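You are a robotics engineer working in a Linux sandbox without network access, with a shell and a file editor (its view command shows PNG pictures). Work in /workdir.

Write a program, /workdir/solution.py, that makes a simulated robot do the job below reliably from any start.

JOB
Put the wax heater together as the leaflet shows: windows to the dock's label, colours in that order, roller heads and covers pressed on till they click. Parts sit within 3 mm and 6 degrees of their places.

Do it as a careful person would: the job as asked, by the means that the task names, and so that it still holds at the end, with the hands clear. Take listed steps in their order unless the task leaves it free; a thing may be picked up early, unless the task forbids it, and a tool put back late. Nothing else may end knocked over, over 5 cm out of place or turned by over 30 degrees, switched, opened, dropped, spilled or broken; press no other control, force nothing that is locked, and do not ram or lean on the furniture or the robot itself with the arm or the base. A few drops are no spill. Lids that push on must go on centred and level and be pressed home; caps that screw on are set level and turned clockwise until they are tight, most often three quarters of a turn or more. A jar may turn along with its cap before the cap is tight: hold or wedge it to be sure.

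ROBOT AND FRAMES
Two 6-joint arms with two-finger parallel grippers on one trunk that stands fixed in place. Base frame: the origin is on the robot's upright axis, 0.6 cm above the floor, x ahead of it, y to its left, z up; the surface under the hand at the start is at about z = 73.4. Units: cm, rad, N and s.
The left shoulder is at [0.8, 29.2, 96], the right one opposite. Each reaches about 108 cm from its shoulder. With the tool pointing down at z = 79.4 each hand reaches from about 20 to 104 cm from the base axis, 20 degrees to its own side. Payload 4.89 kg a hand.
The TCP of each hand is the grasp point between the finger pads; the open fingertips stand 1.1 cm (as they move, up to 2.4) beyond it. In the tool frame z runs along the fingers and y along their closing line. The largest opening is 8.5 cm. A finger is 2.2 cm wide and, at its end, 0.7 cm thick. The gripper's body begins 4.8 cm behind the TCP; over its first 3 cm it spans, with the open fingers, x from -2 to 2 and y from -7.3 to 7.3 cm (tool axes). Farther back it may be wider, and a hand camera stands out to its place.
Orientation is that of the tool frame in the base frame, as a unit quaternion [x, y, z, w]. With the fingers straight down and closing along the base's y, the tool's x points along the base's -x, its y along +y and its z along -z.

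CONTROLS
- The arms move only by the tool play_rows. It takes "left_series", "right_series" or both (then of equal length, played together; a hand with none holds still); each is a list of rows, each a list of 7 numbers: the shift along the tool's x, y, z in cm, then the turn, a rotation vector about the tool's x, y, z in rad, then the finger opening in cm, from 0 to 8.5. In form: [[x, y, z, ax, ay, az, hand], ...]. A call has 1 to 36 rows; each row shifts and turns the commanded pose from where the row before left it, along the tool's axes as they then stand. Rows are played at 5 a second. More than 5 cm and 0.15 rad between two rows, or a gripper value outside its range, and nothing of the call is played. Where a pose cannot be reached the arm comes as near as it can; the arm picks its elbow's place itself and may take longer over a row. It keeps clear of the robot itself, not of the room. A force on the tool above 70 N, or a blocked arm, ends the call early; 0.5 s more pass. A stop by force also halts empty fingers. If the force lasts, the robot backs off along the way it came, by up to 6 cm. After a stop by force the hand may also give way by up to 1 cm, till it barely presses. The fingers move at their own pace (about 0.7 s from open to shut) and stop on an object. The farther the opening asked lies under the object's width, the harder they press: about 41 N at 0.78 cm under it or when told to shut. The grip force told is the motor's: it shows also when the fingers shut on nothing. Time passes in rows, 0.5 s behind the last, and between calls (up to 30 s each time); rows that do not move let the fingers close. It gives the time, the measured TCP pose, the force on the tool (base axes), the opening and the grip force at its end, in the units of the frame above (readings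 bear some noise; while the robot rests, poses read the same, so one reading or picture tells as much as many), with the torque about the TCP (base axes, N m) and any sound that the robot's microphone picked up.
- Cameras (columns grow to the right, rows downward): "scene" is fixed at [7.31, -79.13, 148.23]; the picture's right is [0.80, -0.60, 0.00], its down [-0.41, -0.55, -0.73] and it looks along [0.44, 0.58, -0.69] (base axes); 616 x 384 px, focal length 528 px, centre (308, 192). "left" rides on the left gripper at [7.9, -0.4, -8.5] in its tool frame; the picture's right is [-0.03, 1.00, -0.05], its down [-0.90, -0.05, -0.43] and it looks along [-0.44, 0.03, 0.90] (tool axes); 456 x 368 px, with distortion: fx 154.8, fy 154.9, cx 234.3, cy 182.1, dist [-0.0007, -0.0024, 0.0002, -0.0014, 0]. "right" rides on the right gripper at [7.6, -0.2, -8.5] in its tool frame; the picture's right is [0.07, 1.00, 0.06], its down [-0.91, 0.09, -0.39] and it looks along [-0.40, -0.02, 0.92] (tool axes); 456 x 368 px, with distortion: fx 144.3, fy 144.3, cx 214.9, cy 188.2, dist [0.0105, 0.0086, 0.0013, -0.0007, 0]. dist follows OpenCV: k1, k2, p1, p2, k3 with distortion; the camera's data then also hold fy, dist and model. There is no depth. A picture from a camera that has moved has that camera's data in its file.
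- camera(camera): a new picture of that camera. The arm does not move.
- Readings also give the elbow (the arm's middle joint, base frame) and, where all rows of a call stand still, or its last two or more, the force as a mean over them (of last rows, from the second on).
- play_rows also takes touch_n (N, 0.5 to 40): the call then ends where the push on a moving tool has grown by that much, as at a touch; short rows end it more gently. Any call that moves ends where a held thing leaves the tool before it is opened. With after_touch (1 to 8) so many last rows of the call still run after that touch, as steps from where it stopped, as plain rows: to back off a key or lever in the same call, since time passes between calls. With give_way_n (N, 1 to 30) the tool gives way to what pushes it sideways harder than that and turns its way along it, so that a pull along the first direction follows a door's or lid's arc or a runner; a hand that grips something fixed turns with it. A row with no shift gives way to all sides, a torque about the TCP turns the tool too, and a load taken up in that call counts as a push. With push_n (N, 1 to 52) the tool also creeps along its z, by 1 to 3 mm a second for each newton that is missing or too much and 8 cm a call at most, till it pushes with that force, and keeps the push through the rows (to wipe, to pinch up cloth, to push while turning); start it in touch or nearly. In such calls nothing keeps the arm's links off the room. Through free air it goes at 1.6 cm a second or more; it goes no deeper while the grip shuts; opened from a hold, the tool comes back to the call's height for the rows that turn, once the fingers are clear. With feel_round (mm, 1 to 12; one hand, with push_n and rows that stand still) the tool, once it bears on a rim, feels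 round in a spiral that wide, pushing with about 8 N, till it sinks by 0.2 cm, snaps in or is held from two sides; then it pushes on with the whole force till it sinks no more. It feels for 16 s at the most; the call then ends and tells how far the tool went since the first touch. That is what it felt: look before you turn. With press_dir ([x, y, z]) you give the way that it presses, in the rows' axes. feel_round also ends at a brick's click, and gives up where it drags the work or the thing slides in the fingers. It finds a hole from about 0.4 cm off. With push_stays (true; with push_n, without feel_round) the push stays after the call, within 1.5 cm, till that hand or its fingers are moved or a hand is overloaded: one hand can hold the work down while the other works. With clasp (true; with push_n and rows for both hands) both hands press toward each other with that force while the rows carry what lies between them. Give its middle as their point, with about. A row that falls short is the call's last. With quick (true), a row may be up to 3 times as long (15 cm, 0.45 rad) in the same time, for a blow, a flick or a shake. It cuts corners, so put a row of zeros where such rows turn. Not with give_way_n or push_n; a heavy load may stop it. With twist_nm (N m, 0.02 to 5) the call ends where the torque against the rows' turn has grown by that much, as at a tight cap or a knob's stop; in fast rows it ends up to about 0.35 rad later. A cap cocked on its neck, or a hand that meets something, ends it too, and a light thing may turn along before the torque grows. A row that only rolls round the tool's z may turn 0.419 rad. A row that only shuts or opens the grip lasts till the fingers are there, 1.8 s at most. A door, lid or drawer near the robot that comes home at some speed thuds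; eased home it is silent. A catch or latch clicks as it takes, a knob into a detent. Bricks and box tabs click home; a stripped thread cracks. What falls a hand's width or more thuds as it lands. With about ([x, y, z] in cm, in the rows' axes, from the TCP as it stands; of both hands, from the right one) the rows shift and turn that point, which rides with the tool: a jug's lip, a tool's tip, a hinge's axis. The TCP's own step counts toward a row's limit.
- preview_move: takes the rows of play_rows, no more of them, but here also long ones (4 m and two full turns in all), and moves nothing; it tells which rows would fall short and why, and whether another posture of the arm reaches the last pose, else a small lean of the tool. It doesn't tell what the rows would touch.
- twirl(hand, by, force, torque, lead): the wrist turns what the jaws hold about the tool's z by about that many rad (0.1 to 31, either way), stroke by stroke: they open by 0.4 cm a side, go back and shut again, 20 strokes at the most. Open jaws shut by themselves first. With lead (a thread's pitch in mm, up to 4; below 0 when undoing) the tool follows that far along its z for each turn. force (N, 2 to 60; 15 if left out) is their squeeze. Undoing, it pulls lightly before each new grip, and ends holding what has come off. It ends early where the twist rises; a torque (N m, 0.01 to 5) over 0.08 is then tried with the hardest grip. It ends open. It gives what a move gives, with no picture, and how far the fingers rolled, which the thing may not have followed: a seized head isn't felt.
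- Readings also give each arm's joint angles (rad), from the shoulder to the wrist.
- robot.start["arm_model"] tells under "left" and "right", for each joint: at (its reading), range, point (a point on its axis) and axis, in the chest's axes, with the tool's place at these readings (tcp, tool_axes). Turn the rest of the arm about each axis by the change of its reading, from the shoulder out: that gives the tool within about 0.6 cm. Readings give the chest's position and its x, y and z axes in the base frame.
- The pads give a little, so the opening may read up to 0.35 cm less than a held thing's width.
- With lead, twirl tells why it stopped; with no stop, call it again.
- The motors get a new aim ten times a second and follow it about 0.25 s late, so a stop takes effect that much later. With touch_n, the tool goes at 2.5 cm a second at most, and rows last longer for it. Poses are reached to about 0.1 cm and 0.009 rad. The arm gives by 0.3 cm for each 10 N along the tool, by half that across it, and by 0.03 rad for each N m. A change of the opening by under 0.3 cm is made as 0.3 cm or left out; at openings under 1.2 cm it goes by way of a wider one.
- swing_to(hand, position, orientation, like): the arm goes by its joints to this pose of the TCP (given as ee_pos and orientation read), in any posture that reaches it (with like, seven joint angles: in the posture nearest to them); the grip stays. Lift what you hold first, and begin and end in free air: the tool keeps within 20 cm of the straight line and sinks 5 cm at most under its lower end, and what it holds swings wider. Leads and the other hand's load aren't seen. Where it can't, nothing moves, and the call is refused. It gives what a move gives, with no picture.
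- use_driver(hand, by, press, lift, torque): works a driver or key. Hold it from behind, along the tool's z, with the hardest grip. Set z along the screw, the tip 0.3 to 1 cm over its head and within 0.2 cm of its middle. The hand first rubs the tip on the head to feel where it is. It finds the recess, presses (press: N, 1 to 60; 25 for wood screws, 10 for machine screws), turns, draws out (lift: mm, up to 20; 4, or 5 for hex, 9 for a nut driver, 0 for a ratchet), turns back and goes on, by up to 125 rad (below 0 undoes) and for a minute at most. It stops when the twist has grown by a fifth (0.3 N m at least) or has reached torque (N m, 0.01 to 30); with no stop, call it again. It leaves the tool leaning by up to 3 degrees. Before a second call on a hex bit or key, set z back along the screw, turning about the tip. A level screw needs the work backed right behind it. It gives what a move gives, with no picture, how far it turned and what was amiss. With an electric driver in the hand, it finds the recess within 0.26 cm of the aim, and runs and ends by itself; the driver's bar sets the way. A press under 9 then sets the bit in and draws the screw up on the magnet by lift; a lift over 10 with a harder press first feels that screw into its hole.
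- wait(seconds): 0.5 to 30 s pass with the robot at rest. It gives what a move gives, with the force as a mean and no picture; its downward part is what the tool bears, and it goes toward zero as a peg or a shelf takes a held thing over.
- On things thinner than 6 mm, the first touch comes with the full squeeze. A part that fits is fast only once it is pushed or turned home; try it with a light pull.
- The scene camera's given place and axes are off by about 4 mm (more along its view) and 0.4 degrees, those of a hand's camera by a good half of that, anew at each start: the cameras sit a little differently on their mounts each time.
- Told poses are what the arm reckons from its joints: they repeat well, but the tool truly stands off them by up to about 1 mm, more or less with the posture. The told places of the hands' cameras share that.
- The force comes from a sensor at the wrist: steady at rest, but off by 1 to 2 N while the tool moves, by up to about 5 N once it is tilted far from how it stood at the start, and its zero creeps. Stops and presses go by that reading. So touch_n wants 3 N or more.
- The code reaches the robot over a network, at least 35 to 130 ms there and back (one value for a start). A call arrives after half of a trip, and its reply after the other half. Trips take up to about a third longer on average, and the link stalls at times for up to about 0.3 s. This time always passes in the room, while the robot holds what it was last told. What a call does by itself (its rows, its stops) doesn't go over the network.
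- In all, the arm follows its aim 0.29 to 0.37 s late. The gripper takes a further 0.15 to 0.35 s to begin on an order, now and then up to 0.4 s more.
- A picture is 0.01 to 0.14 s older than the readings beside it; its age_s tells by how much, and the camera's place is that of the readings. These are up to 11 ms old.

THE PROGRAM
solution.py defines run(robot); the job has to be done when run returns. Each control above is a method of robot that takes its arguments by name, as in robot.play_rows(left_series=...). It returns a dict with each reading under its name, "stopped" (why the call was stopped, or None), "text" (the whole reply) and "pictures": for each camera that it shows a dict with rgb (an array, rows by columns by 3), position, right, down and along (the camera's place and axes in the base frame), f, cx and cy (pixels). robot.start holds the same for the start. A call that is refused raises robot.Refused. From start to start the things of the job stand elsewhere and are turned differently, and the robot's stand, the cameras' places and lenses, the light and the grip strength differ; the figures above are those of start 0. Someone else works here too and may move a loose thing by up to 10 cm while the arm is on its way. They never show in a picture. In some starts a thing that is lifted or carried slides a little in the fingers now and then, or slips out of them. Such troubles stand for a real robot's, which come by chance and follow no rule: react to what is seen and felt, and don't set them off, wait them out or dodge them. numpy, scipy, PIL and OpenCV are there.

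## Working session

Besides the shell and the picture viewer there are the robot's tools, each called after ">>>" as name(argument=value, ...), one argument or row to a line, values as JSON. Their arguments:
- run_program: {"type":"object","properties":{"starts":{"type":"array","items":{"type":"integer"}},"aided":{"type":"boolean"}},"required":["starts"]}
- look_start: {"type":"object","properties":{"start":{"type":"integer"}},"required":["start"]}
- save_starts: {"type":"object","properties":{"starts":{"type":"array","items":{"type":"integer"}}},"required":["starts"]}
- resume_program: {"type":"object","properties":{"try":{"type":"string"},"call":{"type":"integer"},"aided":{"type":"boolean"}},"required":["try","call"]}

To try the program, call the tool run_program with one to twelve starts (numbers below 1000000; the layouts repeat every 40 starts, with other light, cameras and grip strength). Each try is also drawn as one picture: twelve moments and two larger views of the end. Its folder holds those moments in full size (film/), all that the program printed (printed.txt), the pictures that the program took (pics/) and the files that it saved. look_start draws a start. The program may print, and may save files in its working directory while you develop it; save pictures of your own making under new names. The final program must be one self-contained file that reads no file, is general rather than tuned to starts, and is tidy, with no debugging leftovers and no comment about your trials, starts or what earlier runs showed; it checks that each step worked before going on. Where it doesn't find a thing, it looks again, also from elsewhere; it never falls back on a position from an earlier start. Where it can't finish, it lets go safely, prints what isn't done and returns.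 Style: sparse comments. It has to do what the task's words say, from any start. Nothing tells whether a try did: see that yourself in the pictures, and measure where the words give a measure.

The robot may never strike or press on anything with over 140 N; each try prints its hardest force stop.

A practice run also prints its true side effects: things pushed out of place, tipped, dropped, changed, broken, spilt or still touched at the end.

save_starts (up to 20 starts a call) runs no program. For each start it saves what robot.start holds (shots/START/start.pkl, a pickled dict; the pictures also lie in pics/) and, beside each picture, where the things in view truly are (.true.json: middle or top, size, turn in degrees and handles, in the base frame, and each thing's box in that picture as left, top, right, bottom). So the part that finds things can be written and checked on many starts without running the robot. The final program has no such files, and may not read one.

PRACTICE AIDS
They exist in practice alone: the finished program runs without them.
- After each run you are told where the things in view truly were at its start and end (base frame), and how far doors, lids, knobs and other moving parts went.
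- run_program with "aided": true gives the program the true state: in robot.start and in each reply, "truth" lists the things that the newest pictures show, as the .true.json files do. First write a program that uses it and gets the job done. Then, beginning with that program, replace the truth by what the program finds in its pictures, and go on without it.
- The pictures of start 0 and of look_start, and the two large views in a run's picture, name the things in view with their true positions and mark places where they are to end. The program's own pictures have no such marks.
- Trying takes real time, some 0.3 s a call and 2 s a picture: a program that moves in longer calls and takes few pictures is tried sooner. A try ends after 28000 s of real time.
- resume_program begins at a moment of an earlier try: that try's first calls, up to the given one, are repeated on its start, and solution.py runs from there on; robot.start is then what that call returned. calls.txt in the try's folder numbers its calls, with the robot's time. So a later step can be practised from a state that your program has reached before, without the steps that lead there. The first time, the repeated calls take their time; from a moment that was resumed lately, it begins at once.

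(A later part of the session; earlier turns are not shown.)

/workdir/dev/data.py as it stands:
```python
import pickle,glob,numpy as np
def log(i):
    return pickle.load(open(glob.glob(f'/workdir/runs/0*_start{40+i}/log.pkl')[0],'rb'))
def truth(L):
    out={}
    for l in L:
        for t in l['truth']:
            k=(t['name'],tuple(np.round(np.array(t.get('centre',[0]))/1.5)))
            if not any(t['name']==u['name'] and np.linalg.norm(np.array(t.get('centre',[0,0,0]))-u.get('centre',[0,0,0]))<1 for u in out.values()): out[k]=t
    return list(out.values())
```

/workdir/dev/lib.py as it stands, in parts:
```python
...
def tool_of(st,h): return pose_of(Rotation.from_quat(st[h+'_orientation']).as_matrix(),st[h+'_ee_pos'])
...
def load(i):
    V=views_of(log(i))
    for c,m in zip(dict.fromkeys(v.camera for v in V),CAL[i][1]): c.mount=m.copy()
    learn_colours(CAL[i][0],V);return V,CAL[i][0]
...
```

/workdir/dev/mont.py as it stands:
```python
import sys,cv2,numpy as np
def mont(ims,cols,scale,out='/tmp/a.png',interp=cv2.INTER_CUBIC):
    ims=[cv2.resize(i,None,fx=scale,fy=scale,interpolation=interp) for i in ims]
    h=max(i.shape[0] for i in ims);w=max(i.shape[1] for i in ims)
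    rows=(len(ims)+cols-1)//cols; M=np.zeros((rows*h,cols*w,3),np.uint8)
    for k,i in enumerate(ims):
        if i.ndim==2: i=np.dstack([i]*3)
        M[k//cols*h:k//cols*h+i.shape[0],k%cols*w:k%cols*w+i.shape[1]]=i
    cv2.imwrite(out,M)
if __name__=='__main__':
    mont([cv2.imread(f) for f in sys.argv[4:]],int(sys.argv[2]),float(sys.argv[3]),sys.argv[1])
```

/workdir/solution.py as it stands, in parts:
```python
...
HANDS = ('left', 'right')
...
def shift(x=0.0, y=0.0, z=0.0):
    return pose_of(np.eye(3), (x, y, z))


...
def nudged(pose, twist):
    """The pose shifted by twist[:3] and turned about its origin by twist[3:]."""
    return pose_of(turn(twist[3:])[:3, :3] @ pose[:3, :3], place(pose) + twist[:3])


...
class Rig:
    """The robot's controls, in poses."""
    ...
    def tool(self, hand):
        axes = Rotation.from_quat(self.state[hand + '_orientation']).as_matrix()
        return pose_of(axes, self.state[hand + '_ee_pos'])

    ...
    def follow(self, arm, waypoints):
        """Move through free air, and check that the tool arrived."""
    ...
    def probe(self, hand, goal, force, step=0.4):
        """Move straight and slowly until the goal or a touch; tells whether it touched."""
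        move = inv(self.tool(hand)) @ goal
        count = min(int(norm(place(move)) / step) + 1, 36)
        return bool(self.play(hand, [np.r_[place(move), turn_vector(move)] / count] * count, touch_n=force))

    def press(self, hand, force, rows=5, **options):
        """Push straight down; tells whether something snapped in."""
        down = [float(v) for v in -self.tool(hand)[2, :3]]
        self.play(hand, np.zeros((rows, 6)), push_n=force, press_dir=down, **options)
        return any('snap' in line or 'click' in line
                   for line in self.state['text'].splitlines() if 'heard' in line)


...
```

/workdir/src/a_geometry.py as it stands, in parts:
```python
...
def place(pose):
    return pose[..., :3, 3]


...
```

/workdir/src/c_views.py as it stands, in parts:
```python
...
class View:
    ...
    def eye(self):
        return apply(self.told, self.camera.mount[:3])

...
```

View /workdir/runs/011_start0/film.png

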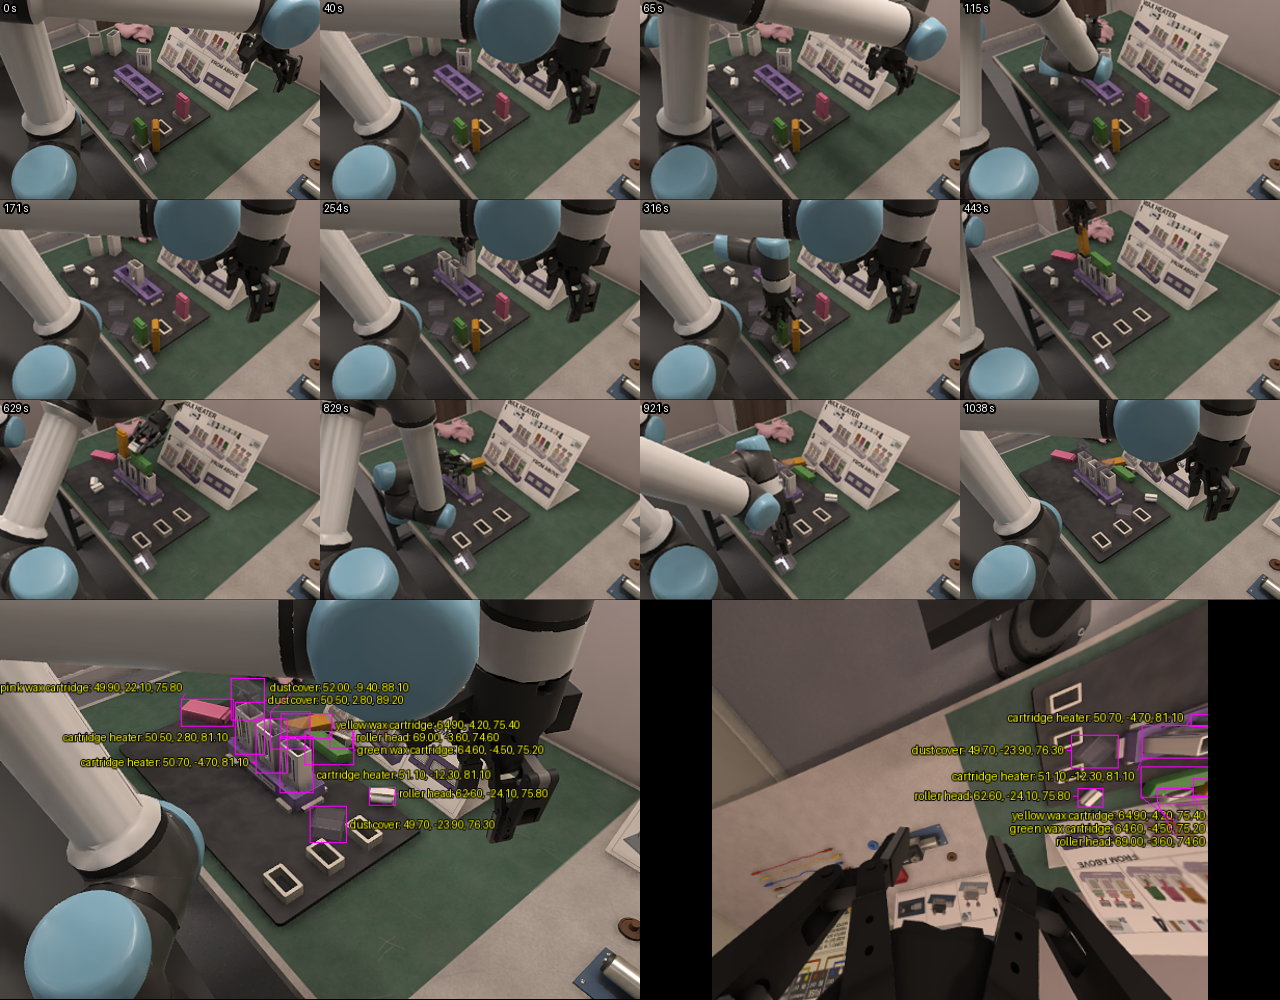

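```bash
cd /workdir; cat > dev/trace.py <<'E'
import sys,pickle
sys.path.insert(0,'/workdir/dev')
from lib import *
run_,a,b=sys.argv[1],int(sys.argv[2]),int(sys.argv[3])
L=pickle.load(open(f'/workdir/runs/{run_}/log.pkl','rb'))
D=[l for l in L if l['tag']=='dock']
dock=D[0]['dock'] if D else np.eye(4)
for l in L:
    if l['tag']=='rows' and a<=l['n']<=b:
        h='left' if 'left_series' in l['args'] else 'right';s=l['state'];T=inv(dock)@tool_of(s,h)
        o={k:(np.round(v,2) if isinstance(v,list) else v) for k,v in l['args'].items() if 'series' not in k}
        print(l['n'],h[0],len(l['args'][h+'_series']),o,'p',place(T),'z',T[:3,2].round(3).tolist(),'y',T[:3,1].round(3).tolist(),'F',dock[:3,:3].T@s[h+'_ft_force'],'M',dock[:3,:3].T@s[h+'_wrist_torque'],s[h+'_opening'],round(s['clock'],1),(s['stopped'] or '')[:150])
        if len(sys.argv)>4: print('    ',[x for x in s['text'].splitlines() if not x.startswith(('left_','right_','chest','clock'))])
E
python3 dev/trace.py 011_start0 135 141 t; python3 dev/trace.py 011_start0 157 165 t; python3 dev/trace.py 011_start0 207 211 t; cat runs/011_start15/notes.txt | cut -c1-150 | sed -n 8,90p
```

```text
136 l 18 {} p [ 7.6   0.02 23.97] z [0.003, -0.0, -1.0] y [-0.003, -1.0, 0.0] F [-0.23 -0.79  0.  ] M [ 0.11 -0.07  0.03] 2.32 320.6 
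     ["left joints allow a turn about the tool's z of: [5.236, -0.698]"]
138 l 12 {'touch_n': 4} p [ 7.62  0.03 22.27] z [0.003, -0.0, -1.0] y [-0.003, -1.0, 0.0] F [-0.12 -0.5   2.7 ] M [ 0.07 -0.03  0.01] 2.32 324.0 
     ["left joints allow a turn about the tool's z of: [5.236, -0.698]"]
139 l 27 {'touch_n': 8} p [ 7.62  0.04 22.19] z [0.003, -0.0, -1.0] y [-0.003, -1.0, 0.0] F [ 0.08 -0.4   0.3 ] M [ 0.07 -0.04  0.03] 2.32 325.4 stopped in row 3 (left hand): the force on the tool changed by as much as was asked; the commanded pose now lies on the row's line, as far along as th
     ["left joints allow a turn about the tool's z of: [5.236, -0.698]", "stopped in row 3 (left hand): the force on the tool changed by as much as was asked; the commanded pose now lies on the row's line, as far along as the tool got"]
140 l 5 {'push_n': 12, 'press_dir': array([-0., -0.,  1.])} p [ 7.65  0.07 22.1 ] z [0.003, -0.0, -1.0] y [0.003, -1.0, 0.0] F [-0.24 -1.09 10.5 ] M [ 0.12  0.05 -0.09] 2.32 327.2 
     ["left joints allow a turn about the tool's z of: [5.236, -0.698]"]
141 l 1 {} p [ 7.65  0.07 22.1 ] z [0.003, -0.0, -1.0] y [0.004, -1.0, 0.0] F [-0.04 -1.1   0.9 ] M [ 0.14 -0.04  0.03] 3.73 329.1 
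     ["left joints allow a turn about the tool's z of: [5.236, -0.698]"]
157 r 1 {} p [24.53  2.09 10.98] z [0.0, 0.003, -1.0] y [-0.023, -1.0, -0.003] F [0.02 0.5  1.2 ] M [-0.03 -0.03 -0.01] 2.27 366.9 
     ["right joints allow a turn about the tool's z of: [4.538, -1.396]"]
159 r 20 {} p [-0.16  0.12 26.26] z [-0.01, -0.004, -1.0] y [-0.0, -1.0, 0.004] F [-0.34 -0.99 48.7 ] M [-0.6   0.03  0.  ] 2.32 371.9 
     ["right joints allow a turn about the tool's z of: [4.189, -1.92]"]
160 r 4 {} p [-0.03  0.03 24.02] z [-0.004, 0.001, -1.0] y [-0.0, -1.0, -0.001] F [-1.38 -2.05 48.3 ] M [-0.64  0.19 -0.01] 2.27 373.8 
     ["right joints allow a turn about the tool's z of: [4.189, -1.92]"]
162 r 12 {'touch_n': 4} p [ 0.03 -0.03 23.7 ] z [0.006, 0.003, -1.0] y [-0.0, -1.0, -0.003] F [-0.1  0.   2.2] M [ 0.02  0.16 -0.01] 2.27 375.4 stopped in row 4 (right hand): the force on the tool changed by as much as was asked; the commanded pose now lies on the row's line, as far along as t
     ["right joints allow a turn about the tool's z of: [4.189, -1.92]", "stopped in row 4 (right hand): the force on the tool changed by as much as was asked; the commanded pose now lies on the row's line, as far along as the tool got"]
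163 r 5 {'push_n': 12, 'press_dir': array([-0.01,  0.  ,  1.  ]), 'feel_round': 4} p [ 0.01  0.04 23.61] z [0.013, 0.012, -1.0] y [-0.011, -1.0, -0.013] F [-0.04  1.6   7.7 ] M [ 0.12 -0.18  0.02] 2.27 392.9 
     ["right joints allow a turn about the tool's z of: [4.189, -1.92]", 'the right tool went since the first touch: [0.07, 0.04, -0.09]']
164 r 31 {'touch_n': 8} p [ 0.09  0.01 23.63] z [0.016, 0.01, -1.0] y [-0.009, -1.0, -0.01] F [0.32 0.59 2.7 ] M [0.09 0.01 0.02] 2.27 394.1 stopped in row 3 (right hand): the force on the tool changed by as much as was asked; the commanded pose now lies on the row's line, as far along as t
     ["right joints allow a turn about the tool's z of: [4.189, -1.92]", "stopped in row 3 (right hand): the force on the tool changed by as much as was asked; the commanded pose now lies on the row's line, as far along as the tool got"]
165 r 5 {'push_n': 12, 'press_dir': array([-0.02,  0.01,  1.  ])} p [ 0.08  0.01 23.62] z [0.013, 0.004, -1.0] y [-0.01, -1.0, -0.004] F [ 0.54  0.98 10.5 ] M [-0.1  -0.12  0.  ] 2.27 396.0 
     ["right joints allow a turn about the tool's z of: [4.189, -1.92]"]
207 r 1 {} p [-26.44 -16.71   2.73] z [-0.699, 0.134, -0.702] y [0.186, 0.983, 0.003] F [ 0.54 -1.52 -0.7 ] M [ 0.19  0.08 -0.1 ] 4.67 504.5 
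     ["right joints allow a turn about the tool's z of: [0.349, -5.76]"]
209 r 34 {} p [-0.01 -1.62 19.34] z [0.009, 0.708, -0.706] y [-1.0, 0.004, -0.008] F [-0.16 -1.49  8.4 ] M [ 0.3  -0.2  -0.01] 4.67 512.4 
     ["right joints allow a turn about the tool's z of: [2.443, -3.491]"]
210 r 4 {} p [-0.14 -1.64 19.22] z [-0.007, 0.712, -0.702] y [-1.0, -0.006, 0.005] F [-3.27 -1.77 15.3 ] M [ 0.25 -0.21  0.04] 4.67 514.0 
     ["right joints allow a turn about the tool's z of: [2.618, -3.491]"]
211 r 4 {} p [-0.05 -1.6  19.19] z [0.003, 0.711, -0.704] y [-1.0, 0.002, -0.003] F [-4.42 -2.83 21.9 ] M [ 0.36 -0.33  0.04] 4.67 515.7 
     ["right joints allow a turn about the tool's z of: [2.443, -3.491]"]
55 inspect heater 4 0.81 0.22 | true-est [-0.05  0.01  0.05] yaw 0.2 tilt 0/0
57 hover heater 0.73 right y 0 0 5.7 | true-est [-0.05  0.01  0.05] yaw 0.2 tilt 0/0
60 gripped heater 3.41 | true-est [-0.04  0.02  0.05] yaw 0.2 tilt 0/0
62 carried heater 3.41 | true-est [0.   0.01 0.07] yaw -0.4 tilt 0/0
62   over [ 0.   -0.03  3.53] [-0.1, 0.2, -0.5] 129.3 False 
63   mouth [0.   0.02 1.77] [0.0, -0.1, -0.5] 132.5 False 
64   lower [-0.    0.01 -0.05] [0.4, -0.3, 0.5] 135.1 False stopped in row 7 (right hand): the force
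65   press [-0.01  0.04 -0.05] [-1.0, -0.1, 8.8] 136.8 False 
69 released heater | true-est [ 0.07  0.   -0.  ] yaw -0.4 tilt 0/0
78 inspect heater 3 0.79 0.2 | true-est [ 0.01 -0.03  0.05] yaw -0.2 tilt 0/0
83 hover heater 0.72 right y 0 0 5.7 | true-est [ 0.01 -0.03  0.05] yaw -0.2 tilt 0/0
86 gripped heater 3.41 | true-est [ 0.01 -0.03  0.05] yaw -0.1 tilt 0/0
88 carried heater 3.41 | true-est [0.07 0.   0.03] yaw 0.3 tilt 0/0
88   over [0.04 0.08 3.46] [0.4, 0.5, -1.1] 197.3 False 
89   mouth [ 0.   -0.07  1.76] [0.5, -0.2, -1.1] 200.6 False 
90   lower [ 0.05 -0.09 -0.07] [0.0, 0.7, 2.7] 202.7 False 
91   press [-0.01 -0.01 -0.06] [-0.4, 0.6, 10.7] 204.3 False 
95 released heater | true-est [ 0.05 -0.03 -0.  ] yaw -0.4 tilt 0/0
104 inspect heater 4 0.82 0.19 | true-est [-0.01 -0.04  0.05] yaw -0.2 tilt 0/0
106 hover heater 0.8 left y 0 0 5.7 | true-est [-0.01 -0.04  0.05] yaw -0.2 tilt 0/0
109 gripped heater 3.41 | true-est [-0.04 -0.04  0.05] yaw -0.2 tilt 0/0
111 carried heater 3.41 | true-est [-0.   -0.04  0.05] yaw -0.5 tilt 1/0
111   over [0.03 0.08 3.64] [0.3, -0.4, -1.2] 247.2 False 
112   mouth [-0.01 -0.03  1.71] [0.1, 0.0, -1.7] 250.6 False 
113   lower [-0.   -0.03 -0.08] [-1.8, 0.3, 5.6] 252.7 False 
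114   press [ 0.01 -0.03 -0.08] [-1.4, -0.2, 10.5] 254.4 False 
118 released heater | true-est [-0.02  0.04 -0.  ] yaw -0.4 tilt 0/0
127 inspect green cartridge 4 0.56 0.83 | true-est [-0.06 -0.01  0.05] yaw 1.2 tilt 0/0
131 hover green cartridge 0.44 left y 0 0 4.0 | true-est [-0.06 -0.01  0.05] yaw 1.2 tilt 0/0
134 gripped green cartridge 2.33 | true-est [-0.06 -0.02  0.05] yaw -0.5 tilt 0/0
137 carried green cartridge 2.33 | true-est [ 0.01 -0.    0.05] yaw -0.3 tilt 0/0
137   over [-0.04 -0.02  9.34] [0.0, -0.5, -0.8] 310.2 False 
138   mouth [-0.01  0.02  7.63] [-0.6, -0.3, 1.5] 313.4 False 
139   lower [ 0.01 -0.01  7.52] [-0.1, -0.7, -2.4] 314.7 False stopped in row 3 (left hand): the force 
140   press [0.04 0.04 7.37] [-1.6, 0.6, 9.6] 316.4 False 
144 released green cartridge | true-est [-0.02 -0.06  7.4 ] yaw -0.4 tilt 0/0
153 inspect pink cartridge 4 0.66 0.83 | true-est [ 0.01 -0.06  0.05] yaw -0.6 tilt 0/0
155 hover pink cartridge 0.66 right y 0 0 4.0 | true-est [ 0.01 -0.06  0.05] yaw -0.6 tilt 0/0
158 gripped pink cartridge 2.33 | true-est [-0.03 -0.07  0.04] yaw -0.9 tilt 0/0
159 HEARD ['heard: thud']
159 TROUBLE stopped in row 11 (right hand): the held thing left the tool; the commanded pose is now the measured one
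184 survey heater []
184 survey yellow cartridge [(0.68)]
184 survey pink cartridge [(0.29)]
184 survey green cartridge []
184 survey roller head [(0.75), (0.67), (0.66)]
184 survey cover [(0.57), (0.5), (0.48)]
210 survey heater []
210 survey yellow cartridge [(0.66)]
210 survey pink cartridge [(0.2)]
210 survey green cartridge []
210 survey roller head [(0.8), (0.69), (0.67)]
210 survey cover [(0.53), (0.51), (0.48)]
218 inspect yellow cartridge 4 0.64 0.84 | true-est [ 0.02 -0.07  0.05] yaw -0.5 tilt 0/0
221 hover yellow cartridge 0.64 right y 0 0 4.0 | true-est [ 0.02 -0.07  0.05] yaw -0.5 tilt 0/0
224 gripped yellow cartridge 2.28 | true-est [ 0.01 -0.05  0.04] yaw -0.4 tilt 0/0
227 carried yellow cartridge 2.28 | true-est [0.02 0.1  0.04] yaw -0.4 tilt 1/0
227   over [ 0.03 -0.07  9.45] [0.2, 0.2, -0.6] 482.4 False 
228   mouth [ 0.05 -0.    7.63] [0.7, 0.8, 0.1] 485.8 False 
229   lower [0.04 0.01 7.63] [0.7, 0.1, 0.2] 487.0 False stopped in row 3 (right hand): the force
230   press [0.04 0.02 7.62] [-0.2, -0.6, 10.7] 488.7 False 
234 released yellow cartridge | true-est [ 0.05 -0.03  7.7 ] yaw -0.4 tilt 0/0
234 TROUBLE no part for this step is in sight
259 survey heater []
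259 survey yellow cartridge []
259 survey pink cartridge [(0.28)]
259 survey green cartridge []
259 survey roller head [(0.75), (0.64), (0.64)]
259 survey cover [(0.56), (0.5), (0.49)]
284 survey heater []
284 survey yellow cartridge []
284 survey pink cartridge [(0.2)]
284 survey green cartridge []
284 survey roller head [(0.8), (0.69), (0.67)]
284 survey cover [(0.53), (0.46), (0.39)]
284 TROUBLE no part for this step is in sight
310 survey heater []
310 survey yellow cartridge []
310 survey pink cartridge [(0.36)]
310 survey green cartridge []
310 survey roller head [(0.76), (0.67), (0.66)]
310 survey cover [(0.57), (0.56), (0.51)]
319 inspect pink cartridge 4 0.1 18.35 | true-est [-0.51 -0.33 -1.15] yaw 6.9 tilt 66/180
```

```bash
cd /workdir; ls runs | head -12; cat dev/ex2.py | cut -c1-220; for r in runs/00[2-5]_start0; do echo $r; grep -c . $r/printed.txt; done; cut -c1-260 runs/003_start0/printed.txt | head -50
```

```text
003_start4
004_start0
005_start0
006_start0
007_start40
007_start41
007_start42
007_start43
008_start44
008_start45
008_start46
008_start47
def run(robot):
    b=Bot(robot)
    D=Rz(np.radians(-88));o=np.array([50.8,-4.7,74.6]);slot=lambda k,z=0:o+D@[7.6*k,0,z]
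    h='left'
    c=np.array([56.6,22.7,85.2]);P=Rz(np.radians(-156)); R=frame(-P[:,1],-Z)
    b.move(h,c+8*Z,R,6); b.move(h,c+8*Z,R); b.move(h,c+8*Z,R);b.pic(h)
    b.move(h,c-.5*Z,R);b.move(h,c-.5*Z,R); grip(b,h,0); b.pic(h); b.move(h,c+14*Z,R); tru(b,h,'cartridge heater',c+9*Z)
    R=frame(-D[:,1],-Z)
    b.move(h,slot(0,24),R)
    for off in ([.3,0],[0,.3],[.2,0],[0,.2],[-.2,0],[0,-.2],[.1,0],[0,.1],[0,0]):
        q=slot(0,3.6+10.1)+D@[*off,0]; print('OFF',off)
        b.move(h,q+.6*Z,R);b.move(h,q+.6*Z,R); b.move(h,q-1*Z,R,step=.2,touch_n=5); show(b,h,'touch'); b.move(h,q+.6*Z,R)
    tru(b,h,'cartridge heater',q)
    b.move(h,q+.4*Z+D@[.2,.2,0],R); feel(b,h)
    tru(b,h,'cartridge heater',q); grip(b,h,6); b.move(h,slot(0,18),R); tru(b,h,'cartridge heater',q)
    b.move(h,slot(0,28),R); b.move(h,[45,40,108],DOWN)
    h='right'
    c=np.array([53.8,-29.1,85.8]);P=Rz(np.radians(91)); R=frame(-P[:,1],-Z)
    b.move(h,c+8*Z,R,5); b.pic(h)
    b.move(h,c-.3*Z,R);b.move(h,c-.3*Z,R); grip(b,h,0); b.move(h,c+15*Z,R); tru(b,h,'pink',c)
    R=frame(D[:,1],-Z); b.move(h,slot(0,26),R); b.move(h,slot(0,24),R); b.pic(h); b.pic('scene')
    b.move(h,slot(0,20),R,step=.3,touch_n=5); show(b,h,'touch')
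    if b.last['stopped']: feel(b,h)
    b.move(h,b.pose(h)[0]*[1,1,0]+Z*85,R,step=.4,touch_n=8); show(b,h,'touch'); tru(b,h,'pink',c)
    grip(b,h,5); b.move(h,slot(0,20),R); tru(b,h,'pink',c); b.pic('scene');b.move(h,slot(0,28),R);b.move(h,[50,-45,108],DOWN)
    b.save()
runs/004_start0
40
runs/005_start0
99cut: runs/003_start0/printed.txt: No such file or directory
```

```bash
cd /workdir; tail -14 runs/004_start0/printed.txt | cut -c1-260; grep -n "def feel" -A6 dev/mini.py; head -30 runs/005_start0/printed.txt | cut -c1-220; ls runs/011_start0/pics | sed -n 60,80p
```

```text
move right [68 -5 98] err [-0.05  0.07  0.1 ] 0.005 F [-0.7, -0.5, -2.1] op 8.53 t 10.3
taken dict_keys(['stopped', 'text', 'taken', 'truth', 'pictures']) 6.793118000030518
move right [66 -5 91] err [ 0.06 -0.02  0.02] 0.008 F [-0.6, 0.2, -2.0] op 8.53 t 11.7
move right [ 66 -15  91] err [-0.06 -0.06 -0.04] 0.004 F [-0.5, 0.3, -1.7] op 8.53 t 13.4
move right [ 66 -25  91] err [-0.06  0.04  0.04] 0.003 F [-0.8, 0.5, -2.4] op 8.53 t 15.0
move right [ 55 -20 100] err [-0.02 -0.01 -0.04] 0.009 F [0.7, -0.1, -0.1] op 8.53 t 17.1
move right [ 35 -20 100] err [-0.03 -0.02  0.11] 0.003 F [0.4, 0.0, 0.5] op 8.53 t 19.1
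move right [ 40 -20  95] err [ 0.02 -0.02 -0.12] 0.006 F [-0.5, 0.2, 0.5] op 8.53 t 21.1
move right [ 40 -10  84] err [-0.05  0.01 -0.01] 0.005 F [0.2, 0.3, 0.7] op 8.53 t 22.9
move right [40  6 84] err [ 0.06 -0.01 -0.03] 0.012 F [1.1, 0.0, 0.5] op 8.53 t 24.6
move right [37  6 81] err [ 0.02  0.04 -0.05] 0.01 F [0.4, 0.1, 0.7] op 8.53 t 26.2
move right [45 -8 84] err [ 0.01 -0.01  0.03] 0.003 F [-0.1, 0.3, 0.3] op 8.53 t 28.2
move right [ 45 -30 105] err [ 0.    0.06 -0.01] 0.003 F [0.2, 0.2, 0.1] op 8.53 t 30.9
20.25277876853943
48:def feel(b,h,n=15,w=4):
49-    p,R=b.pose(h)
50-    b.play(h,[[0,0,0,0,0,0,b.open[h]]]*5,push_n=n,feel_round=w,press_dir=[float(v) for v in R.T@-Z]); show(b,h,'feel')
51-BASE={'left':(np.array([6,42,96.]),-13.4),'right':(np.array([6,-42,96.]),13.4)}
52-def wrist(h,p,z):
53-    B,side=BASE[h];c=p-24.2*z-B;ahead=np.sqrt(c[0]**2+c[1]**2-side**2);pan=np.arctan2(c[1],c[0])-np.arctan2(side,ahead)
54-    n=np.array([-np.sin(pan),np.cos(pan),0]);return -unit(np.cross(z,n))
move left [56.6 22.7 93.2] err [ 0.01  0.04 -0.03] 0.003 F [0.3, 0.0, 0.1] op 6.05 t 2.1
move left [56.6 22.7 93.2] err [ 0.01  0.03 -0.01] 0.003 F [0.0, -0.2, 0.2] op 6.05 t 3.1
move left [56.6 22.7 93.2] err [-0.08 -0.05  0.02] 0.003 F [-0.4, -0.2, 0.0] op 6.05 t 4.2
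move left [56.6 22.7 84.7] err [ 0.06 -0.01  0.03] 0.005 F [-0.1, 0.0, 1.0] op 6.05 t 5.7
move left [56.6 22.7 84.7] err [-0.01  0.05 -0.05] 0.005 F [0.1, -0.2, 1.2] op 6.05 t 6.8
grip 0 3.4 40.2 [-0.4, -0.8, 1.2] [56.61, 22.73, 84.68] 9.1 
move left [56.6 22.7 99.2] err [-0.03  0.02 -0.02] 0.005 F [0.0, 0.1, -1.4] op 3.4 t 10.9
TRUE {'name': 'cartridge heater', 'centre': [56.6, 22.7, 94.4], 'size': [5.6, 3.4, 10.6], 'yaw': -155.0, 'tilt': 0, 'foot_top_z': [89.1, 99.7]}
move left [50.8 -4.7 98.6] err [-0.07 -0.02  0.09] 0.003 F [-0.1, 0.2, -0.8] op 3.4 t 13.7
OFF [0.3, 0]
move left [50.81 -5.   88.9 ] err [ 0.02 -0.05  0.06] 0.005 F [-0.5, 0.1, -0.5] op 3.4 t 15.2
move left [50.81 -5.   88.9 ] err [-0.02  0.02 -0.04] 0.003 F [-0.3, 0.5, -0.6] op 3.4 t 16.2
STOP stopped in row 7 (left hand): the force on the tool changed by as much as was asked; the commanded pose now lies on the row's line, as far along as the tool got
move left [50.81 -5.   87.3 ] err [-0.04  0.11  0.76] 0.006 F [0.2, 1.3, 0.2] op 3.4 t 18.2
touch [50.77, -4.89, 88.06] [0.2, 1.3, 0.2] [-0.01, -0.02, 0.0] 3.4 18.2 stopped in row 7 (left hand): the force on the tool changed by as much as was asked; the commanded pose now lies on the row's line, as far along as
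move left [50.81 -5.   88.9 ] err [ 0.03 -0.09  0.04] 0.008 F [0.0, 0.2, -1.4] op 3.4 t 19.2
OFF [0, 0.3]
move left [51.1  -4.69 88.9 ] err [0.05 0.01 0.03] 0.008 F [-0.7, 0.0, -0.9] op 3.4 t 20.3
move left [51.1  -4.69 88.9 ] err [ 0.05 -0.01 -0.01] 0.006 F [-0.7, -0.1, -0.8] op 3.4 t 21.3
STOP stopped in row 7 (left hand): the force on the tool changed by as much as was asked; the commanded pose now lies on the row's line, as far along as the tool got
move left [51.1  -4.69 87.3 ] err [-0.14  0.04  0.79] 0.006 F [-2.3, 0.3, 0.6] op 3.4 t 23.3
touch [50.96, -4.65, 88.09] [-2.3, 0.3, 0.6] [0.01, 0.21, -0.04] 3.4 23.3 stopped in row 7 (left hand): the force on the tool changed by as much as was asked; the commanded pose now lies on the row's line, as far along a
move left [51.1  -4.69 88.9 ] err [ 0.1  -0.03 -0.02] 0.006 F [-0.3, -0.5, -0.9] op 3.4 t 24.4
OFF [0.2, 0]
move left [50.81 -4.9  88.9 ] err [-0.04  0.03  0.  ] 0.006 F [0.3, 0.0, -0.9] op 3.4 t 25.4
move left [50.81 -4.9  88.9 ] err [ 0.04 -0.01 -0.03] 0.006 F [0.0, 0.0, -0.8] op 3.4 t 26.4
move left [50.81 -4.9  87.3 ] err [-0.05  0.04  0.03] 0.01 F [-0.2, 1.8, 0.2] op 3.4 t 28.9
touch [50.76, -4.86, 87.33] [-0.2, 1.8, 0.2] [0.07, -0.08, 0.05] 3.4 28.9 
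move left [50.81 -4.9  88.9 ] err [ 0.   -0.06 -0.04] 0.008 F [-0.3, -0.3, -1.3] op 3.4 t 29.9
OFF [0, 0.2]
076_left.png
079_left.json
079_left.png
082_left.json
082_left.png
090_left.json
090_left.png
093_left.json
093_left.png
097_left.json
097_left.png
099_left.json
099_left.png
102_left.json
102_left.png
104_left.json
104_left.png
107_left.json
107_left.png
110_left.json
110_left.png
```

```bash
cd /workdir; tail -22 runs/005_start0/printed.txt | cut -c1-200; python3 dev/mont.py /tmp/m.png 3 1.0 runs/011_start0/pics/1{17,35,37,44,58,61}_*.png
```

```text
move left [ 45  40 108] err [-0.12  0.01 -0.03] 0.007 F [-0.2, 0.0, 0.3] op 5.99 t 78.6
move right [ 53.8 -29.1  93.8] err [-0.02  0.    0.05] 0.003 F [0.4, 0.0, 0.2] op 5.05 t 81.8
move right [ 53.8 -29.1  85.5] err [0.06 0.08 0.  ] 0.006 F [0.2, -0.4, 0.6] op 5.05 t 83.4
move right [ 53.8 -29.1  85.5] err [ 0.02 -0.03  0.02] 0.004 F [0.4, 0.1, 0.5] op 5.05 t 84.4
grip 0 2.27 40.9 [0.4, 0.4, 0.8] [53.82, -29.12, 85.51] 86.1 
move right [ 53.8 -29.1 100.8] err [-0.13 -0.04 -0.01] 0.004 F [0.3, 0.3, -1.1] op 2.27 t 87.7
TRUE {'name': 'pink wax cartridge', 'centre': [53.7, -29.2, 95.5], 'size': [4.7, 2.3, 11.2], 'yaw': 91.0, 'tilt': 0, 'foot_top_z': [89.9, 101.1]}
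move right [ 50.8  -4.7 100.6] err [0.04 0.02 0.07] 0.005 F [0.6, 0.1, -0.8] op 2.27 t 90.1
move right [50.8 -4.7 98.6] err [ 0.01  0.04 -0.1 ] 0.006 F [0.9, 0.3, -0.3] op 2.27 t 91.1
STOP stopped in row 9 (right hand): the force on the tool changed by as much as was asked; the commanded pose now lies on the row's line, as far along as the tool got
move right [50.8 -4.7 94.6] err [0.06 0.03 2.12] 0.005 F [0.2, -0.3, -0.7] op 2.27 t 93.9
touch [50.86, -4.67, 96.72] [0.2, -0.3, -0.7] [-0.02, -0.01, 0.0] 2.27 93.9 stopped in row 9 (right hand): the force on the tool changed by as much as was asked; the commanded pose now lies on the row
feel [50.94, -4.93, 92.09] [2.1, -0.2, 8.3] [-0.18, -0.07, 0.01] 2.27 110.2 the right tool went since the first touch: [0.07, -0.26, -4.61]
STOP stopped in row 10 (right hand): the force on the tool changed by as much as was asked; the commanded pose now lies on the row's line, as far along as the tool got
move right [50.94 -4.93 85.  ] err [-0.07  0.02  4.17] 0.018 F [0.6, 0.5, 2.6] op 2.27 t 112.8
touch [50.87, -4.91, 89.17] [0.6, 0.5, 2.6] [0.18, -0.06, 0.04] 2.27 112.8 stopped in row 10 (right hand): the force on the tool changed by as much as was asked; the commanded pose now lies on the row
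TRUE {'name': 'pink wax cartridge', 'centre': [50.8, -4.8, 83.9], 'size': [4.7, 2.3, 11.2], 'yaw': 92.0, 'tilt': 1, 'foot_top_z': [78.2, 89.5]}
grip 5 5.0 0.0 [0.6, 0.0, 0.5] [50.83, -4.98, 89.15] 114.6 
move right [50.8 -4.7 94.6] err [ 0.    0.   -0.03] 0.006 F [0.1, 0.6, 0.8] op 5.0 t 115.8
TRUE {'name': 'pink wax cartridge', 'centre': [50.8, -4.8, 83.9], 'size': [4.7, 2.3, 11.2], 'yaw': 92.0, 'tilt': 1, 'foot_top_z': [78.2, 89.5]}
move right [ 50.8  -4.7 102.6] err [ 0.04  0.02 -0.03] 0.004 F [0.6, 0.1, 0.3] op 5.0 t 117.5
move right [ 50 -45 108] err [0.01 0.05 0.06] 0.004 F [0.3, 1.0, 0.1] op 5.0 t 120.6[ WARN:0@0.008] global loadsave.cpp:275 findDecoder imread_('runs/011_start0/pics/117_*.png'): can't open/read file: check file path/integrity
[ WARN:0@0.008] global loadsave.cpp:275 findDecoder imread_('runs/011_start0/pics/135_*.png'): can't open/read file: check file path/integrity
[ WARN:0@0.008] global loadsave.cpp:275 findDecoder imread_('runs/011_start0/pics/137_*.png'): can't open/read file: check file path/integrity
[ WARN:0@0.008] global loadsave.cpp:275 findDecoder imread_('runs/011_start0/pics/144_*.png'): can't open/read file: check file path/integrity
[ WARN:0@0.008] global loadsave.cpp:275 findDecoder imread_('runs/011_start0/pics/158_*.png'): can't open/read file: check file path/integrity
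[ WARN:0@0.008] global loadsave.cpp:275 findDecoder imread_('runs/011_start0/pics/161_*.png'): can't open/read file: check file path/integrity
Traceback (most recent call last):
  File "/workdir/dev/mont.py", line 11, in <module>
    mont([cv2.imread(f) for f in sys.argv[4:]],int(sys.argv[2]),float(sys.argv[3]),sys.argv[1])
    ~~~~^^^^^^^^^^^^^^^^^^^^^^^^^^^^^^^^^^^^^^^^^^^^^^^^^^^^^^^^^^^^^^^^^^^^^^^^^^^^^^^^^^^^^^^
  File "/workdir/dev/mont.py", line 3, in mont
    ims=[cv2.resize(i,None,fx=scale,fy=scale,interpolation=interp) for i in ims]
         ~~~~~~~~~~^^^^^^^^^^^^^^^^^^^^^^^^^^^^^^^^^^^^^^^^^^^^^^^
cv2.error: OpenCV(4.12.0) /io/opencv/modules/imgproc/src/resize.cpp:4208: error: (-215:Assertion failed) !ssize.empty() in function 'resize'
```

View /tmp/m.png

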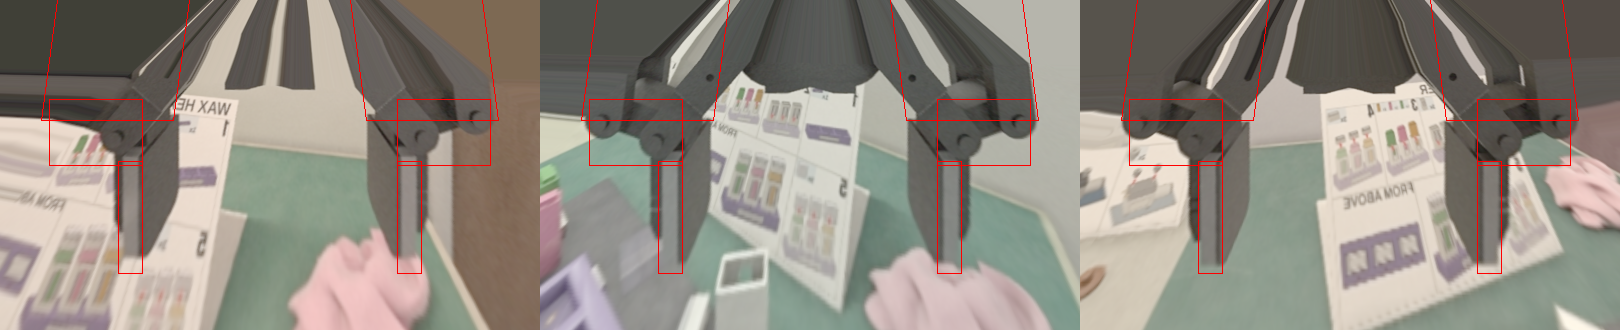

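```bash
cd /workdir; cat > dev/pics.py <<'E'
# python3 dev/pics.py run scale cols n1 n2 ... -> /tmp/m.png
import sys,pickle,cv2
sys.path.insert(0,'/workdir/dev')
from mont import mont
L=pickle.load(open(f'/workdir/runs/{sys.argv[1]}/log.pkl','rb'))
ns=[int(a) for a in sys.argv[4:]];ims=[]
for n in ns:
    l=[l for l in L if l['tag']=='pic' and l['n']<=n][-1];im=l['pic']['rgb'][...,::-1].copy();cv2.putText(im,str(l['n']),(3,14),0,.5,(0,255,255));ims.append(im)
mont(ims,int(sys.argv[3]),float(sys.argv[2]),'/tmp/m.png')
E
python3 dev/pics.py 011_start0 1.1 3 117 135 137 144 158 161
```

```text
(no output)
```

View /tmp/m.png

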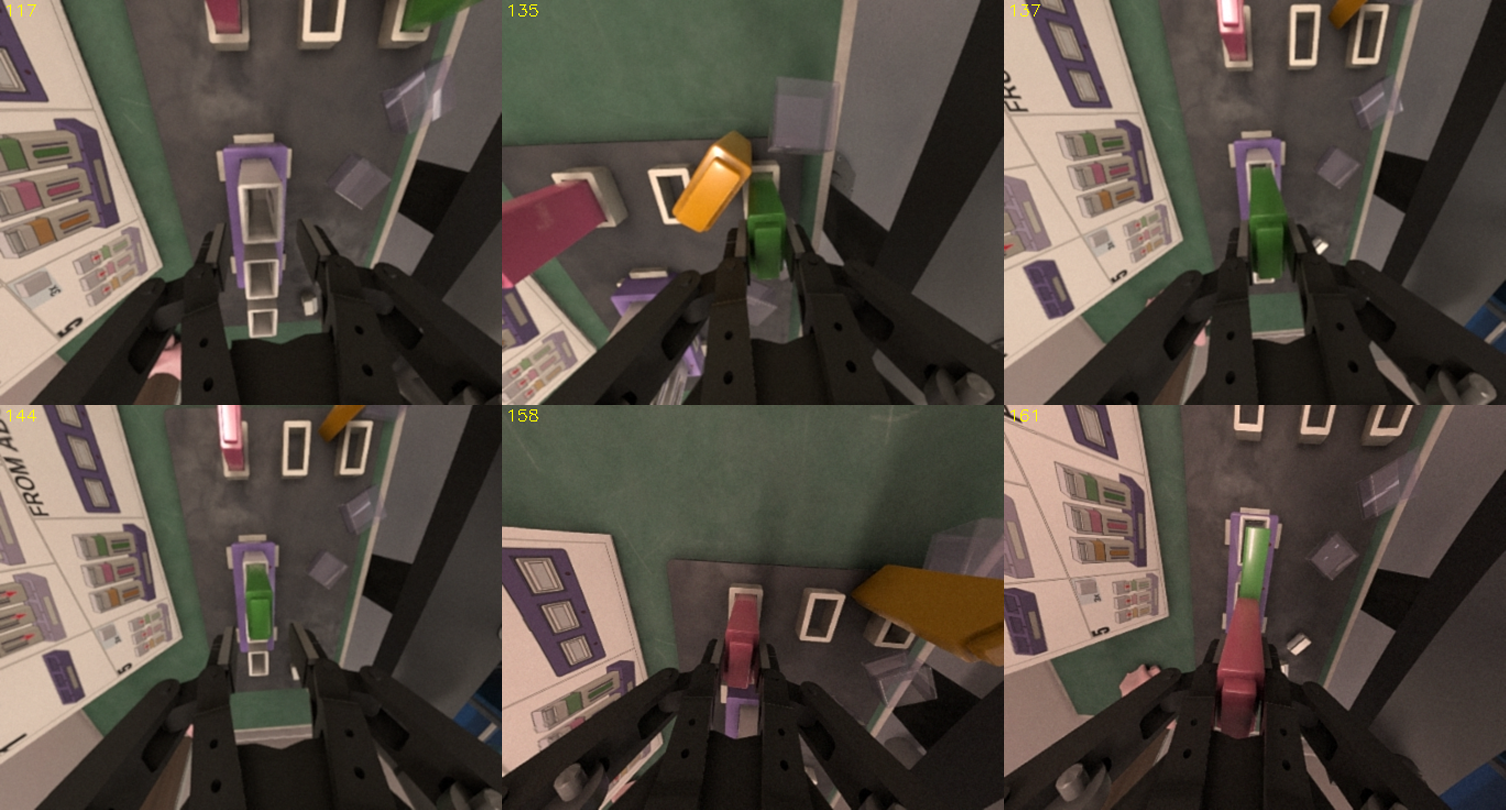

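```bash
cd /workdir; python3 - <<'E'
import sys,pickle,cv2
sys.path.insert(0,'dev')
from lib import *
L=pickle.load(open('runs/011_start0/log.pkl','rb'))
ims=[]
for n in (58,70,81,93,104,117):
    l=[l for l in L if l['tag']=='pic' and l['n']<=n][-1];im=l['pic']['rgb'][130:260,190:290,::-1];ims.append(cv2.resize(im,None,fx=5,fy=5,interpolation=cv2.INTER_CUBIC))
mont(ims,3,1,'/tmp/m.png')
E
grep -h TRUE runs/006_start0/printed.txt | cut -c1-160 | tail -8; grep -h TRUE runs/005_start0/printed.txt | cut -c1-160
```

```text
TRUE {'name': 'roller head', 'centre': [50.8, -4.7, 90.8], 'size': [4.7, 2.3, 2.9], 'yaw': 92.0, 'tilt': 0, 'foot_top_z': [89.3, 92.3]}
TRUE {'name': 'roller head', 'centre': [50.6, -4.8, 90.0], 'size': [4.7, 2.3, 2.9], 'yaw': 92.0, 'tilt': 0, 'foot_top_z': [88.6, 91.5]}
TRUE {'name': 'roller head', 'centre': [50.7, -4.8, 90.1], 'size': [4.7, 2.3, 2.9], 'yaw': 92.0, 'tilt': 0, 'foot_top_z': [88.6, 91.5]}
TRUE {'name': 'dust cover', 'centre': [37.0, -11.7, 98.3], 'size': [5.6, 3.4, 5.6], 'yaw': 57.0, 'tilt': 90, 'foot_top_z': [96.6, 100.0]}
TRUE {'name': 'dust cover', 'centre': [50.9, -4.7, 94.8], 'size': [5.6, 3.4, 5.6], 'yaw': 92.0, 'tilt': 1, 'foot_top_z': [92.0, 97.7]}
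TRUE {'name': 'dust cover', 'centre': [50.9, -4.7, 89.3], 'size': [5.6, 3.4, 5.6], 'yaw': 92.0, 'tilt': 0, 'foot_top_z': [86.5, 92.2]}
TRUE {'name': 'dust cover', 'centre': [50.8, -4.7, 89.2], 'size': [5.6, 3.4, 5.6], 'yaw': 92.0, 'tilt': 0, 'foot_top_z': [86.4, 92.0]}
TRUE {'name': 'dust cover', 'centre': [50.8, -4.7, 89.2], 'size': [5.6, 3.4, 5.6], 'yaw': 92.0, 'tilt': 0, 'foot_top_z': [86.4, 92.0]}
TRUE {'name': 'cartridge heater', 'centre': [56.6, 22.7, 94.4], 'size': [5.6, 3.4, 10.6], 'yaw': -155.0, 'tilt': 0, 'foot_top_z': [89.1, 99.7]}
TRUE {'name': 'cartridge heater', 'centre': [50.9, -4.6, 84.1], 'size': [5.6, 3.4, 10.6], 'yaw': -88.0, 'tilt': 0, 'foot_top_z': [78.8, 89.5]}
TRUE {'name': 'cartridge heater', 'centre': [50.8, -4.8, 81.1], 'size': [5.6, 3.4, 10.6], 'yaw': -88.0, 'tilt': 0, 'foot_top_z': [75.8, 86.5]}
TRUE {'name': 'cartridge heater', 'centre': [50.8, -4.8, 81.1], 'size': [5.6, 3.4, 10.6], 'yaw': -88.0, 'tilt': 0, 'foot_top_z': [75.8, 86.4]}
TRUE {'name': 'pink wax cartridge', 'centre': [53.7, -29.2, 95.5], 'size': [4.7, 2.3, 11.2], 'yaw': 91.0, 'tilt': 0, 'foot_top_z': [89.9, 101.1]}
TRUE {'name': 'pink wax cartridge', 'centre': [50.8, -4.8, 83.9], 'size': [4.7, 2.3, 11.2], 'yaw': 92.0, 'tilt': 1, 'foot_top_z': [78.2, 89.5]}
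TRUE {'name': 'pink wax cartridge', 'centre': [50.8, -4.8, 83.9], 'size': [4.7, 2.3, 11.2], 'yaw': 92.0, 'tilt': 1, 'foot_top_z': [78.2, 89.5]}
```

View /tmp/m.png

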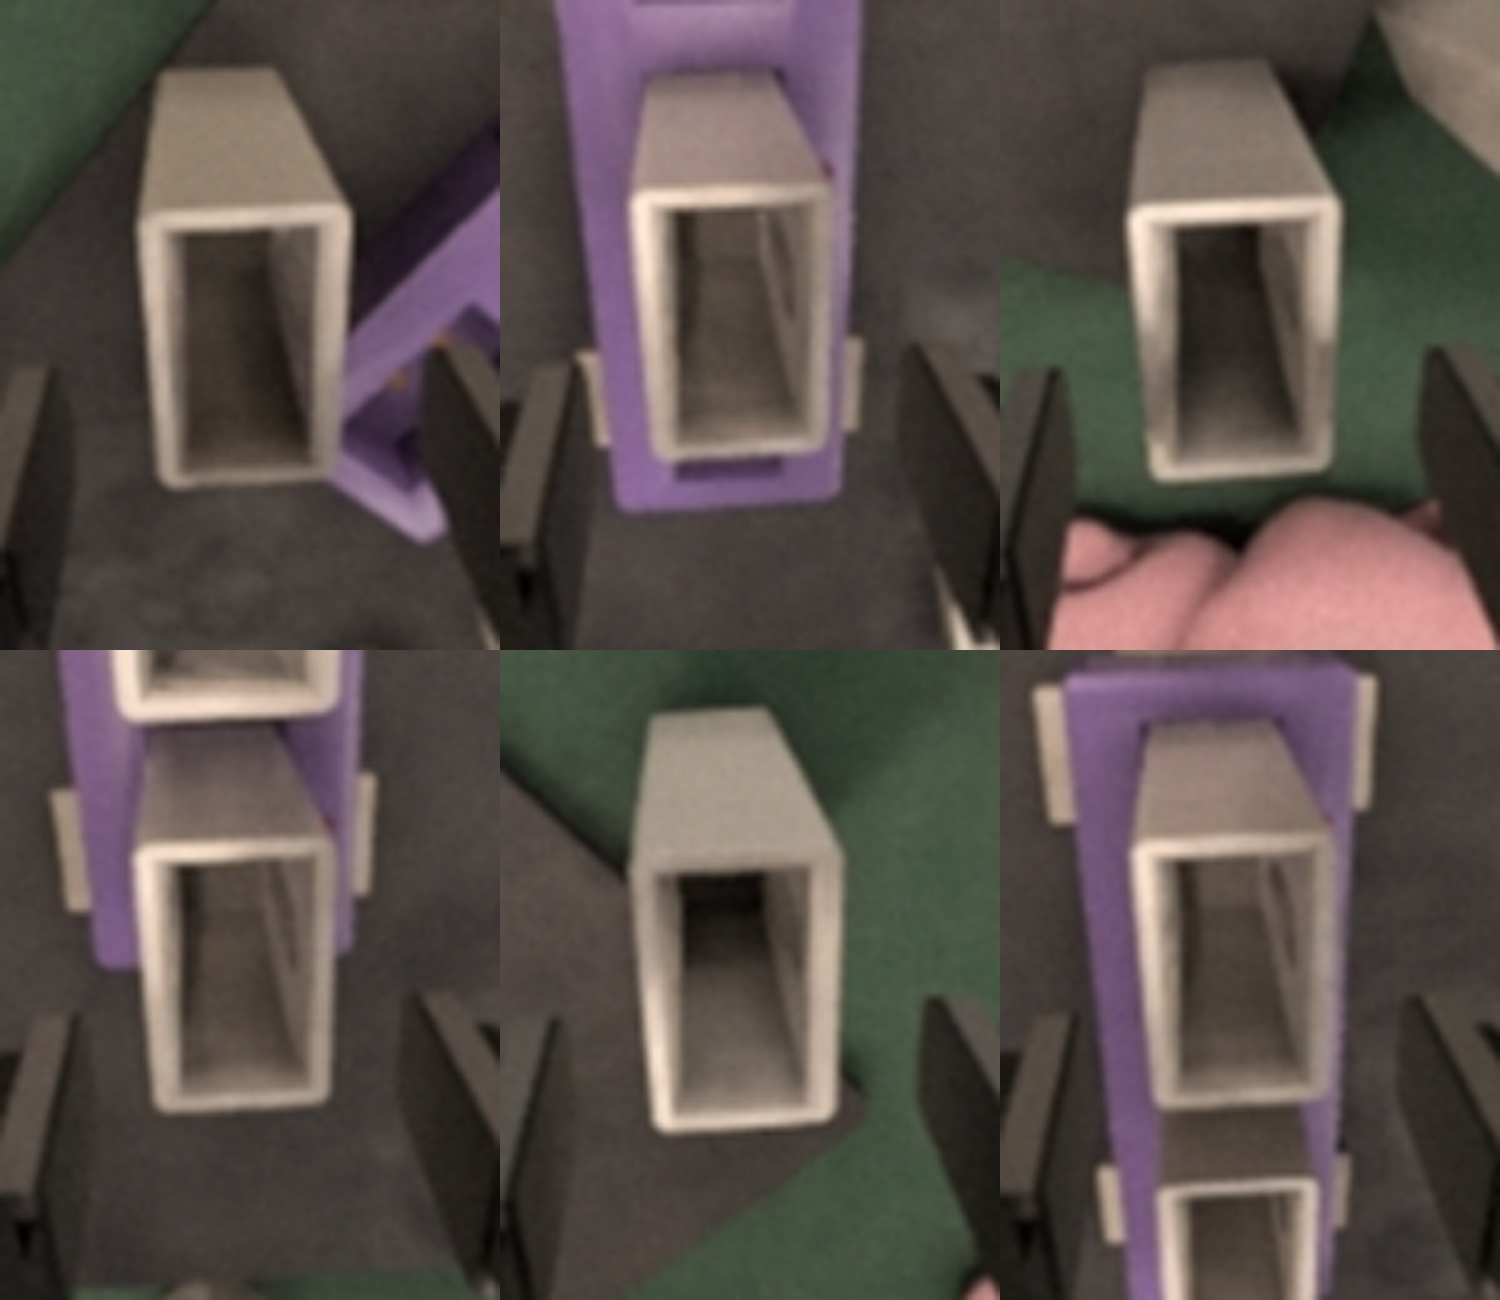

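```bash
cd /workdir; cp solution.py /tmp/sol_011.py; cat > dev/build.py <<'E'
# python3 dev/build.py [aid|final] [exp=FILE] [from=RUN:CALL]
import glob,sys,pickle,base64
s=''.join(open(f).read() for f in sorted(glob.glob('/workdir/src/*.py')))
o=dict(a.split('=') for a in sys.argv if '=' in a)
if 'final' in sys.argv: s=''.join(l for l in s.splitlines(True) if not l.rstrip().endswith('# DEV'))
else:
    s+=open('/workdir/dev/wrap.py').read()+f"AID = {'aid' in sys.argv}\nSAVED = None\n"
    if 'from' in o:
        r,c=o['from'].split(':');L=pickle.load(open(f'/workdir/runs/{r}/log.pkl','rb'))
        st=[l for l in L if l['tag'] in('dock','state') and l['n']<=int(c)][-1];print('state from call',st['n'])
        s+=f"import base64\nSAVED = pickle.loads(base64.b64decode({base64.b64encode(pickle.dumps(st))!r}))\n"
    if 'exp' in o: s+=open(o['exp']).read()
open('/workdir/solution.py','w').write(s);compile(s,'solution.py','exec');print(len(s.splitlines()),'lines')
E
cat > dev/x1.py <<'E'
def real_run(robot):
    robot.start = robot.last = robot.wait(seconds=.5)
    rig = Rig(robot); dock = SAVED['dock']; h = 'right' if robot.start['right_opening'] < 3 else 'left'; rig.asked[h] = 0
    arm = rig.arms[HANDS.index(h)]
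    T0 = rig.tool(h)
    def show(w):
        s = rig.state; E = inv(dock) @ rig.tool(h)
        print(w, place(E) - place(inv(dock) @ T0), dock[:3, :3].T @ s[h + '_ft_force'], dock[:3, :3].T @ s[h + '_wrist_torque'], (s['stopped'] or '')[:17])
    for dx, dy, yaw in ((0, 0, 0), (.12, 0, 0), (-.12, 0, 0), (0, .12, 0), (0, -.12, 0), (0, 0, 1), (0, 0, -1), (.25, 0, 0), (-.25, 0, 0), (0, .25, 0), (0, -.25, 0)):
        T = nudged(T0, np.r_[dock[:3, :3] @ (dx, dy, 0), 0, 0, np.radians(yaw)])
        rig.follow(arm, [shift(z=1.2) @ T]); rig.probe(h, shift(z=-1.5) @ T, 8, .15); show((dx, dy, yaw))
        rig.probe(h, shift(z=1.2) @ T, 30, .3)
    rig.probe(h, shift(z=-1.5) @ T0, 8, .15)
    for f in (8, 12, 16, 20, 25, 30):
        rig.press(h, f); show(f)
E
python3 dev/build.py exp=dev/x1.py from=011_start0:186
```

```text
state from call 47
1381 lines
```

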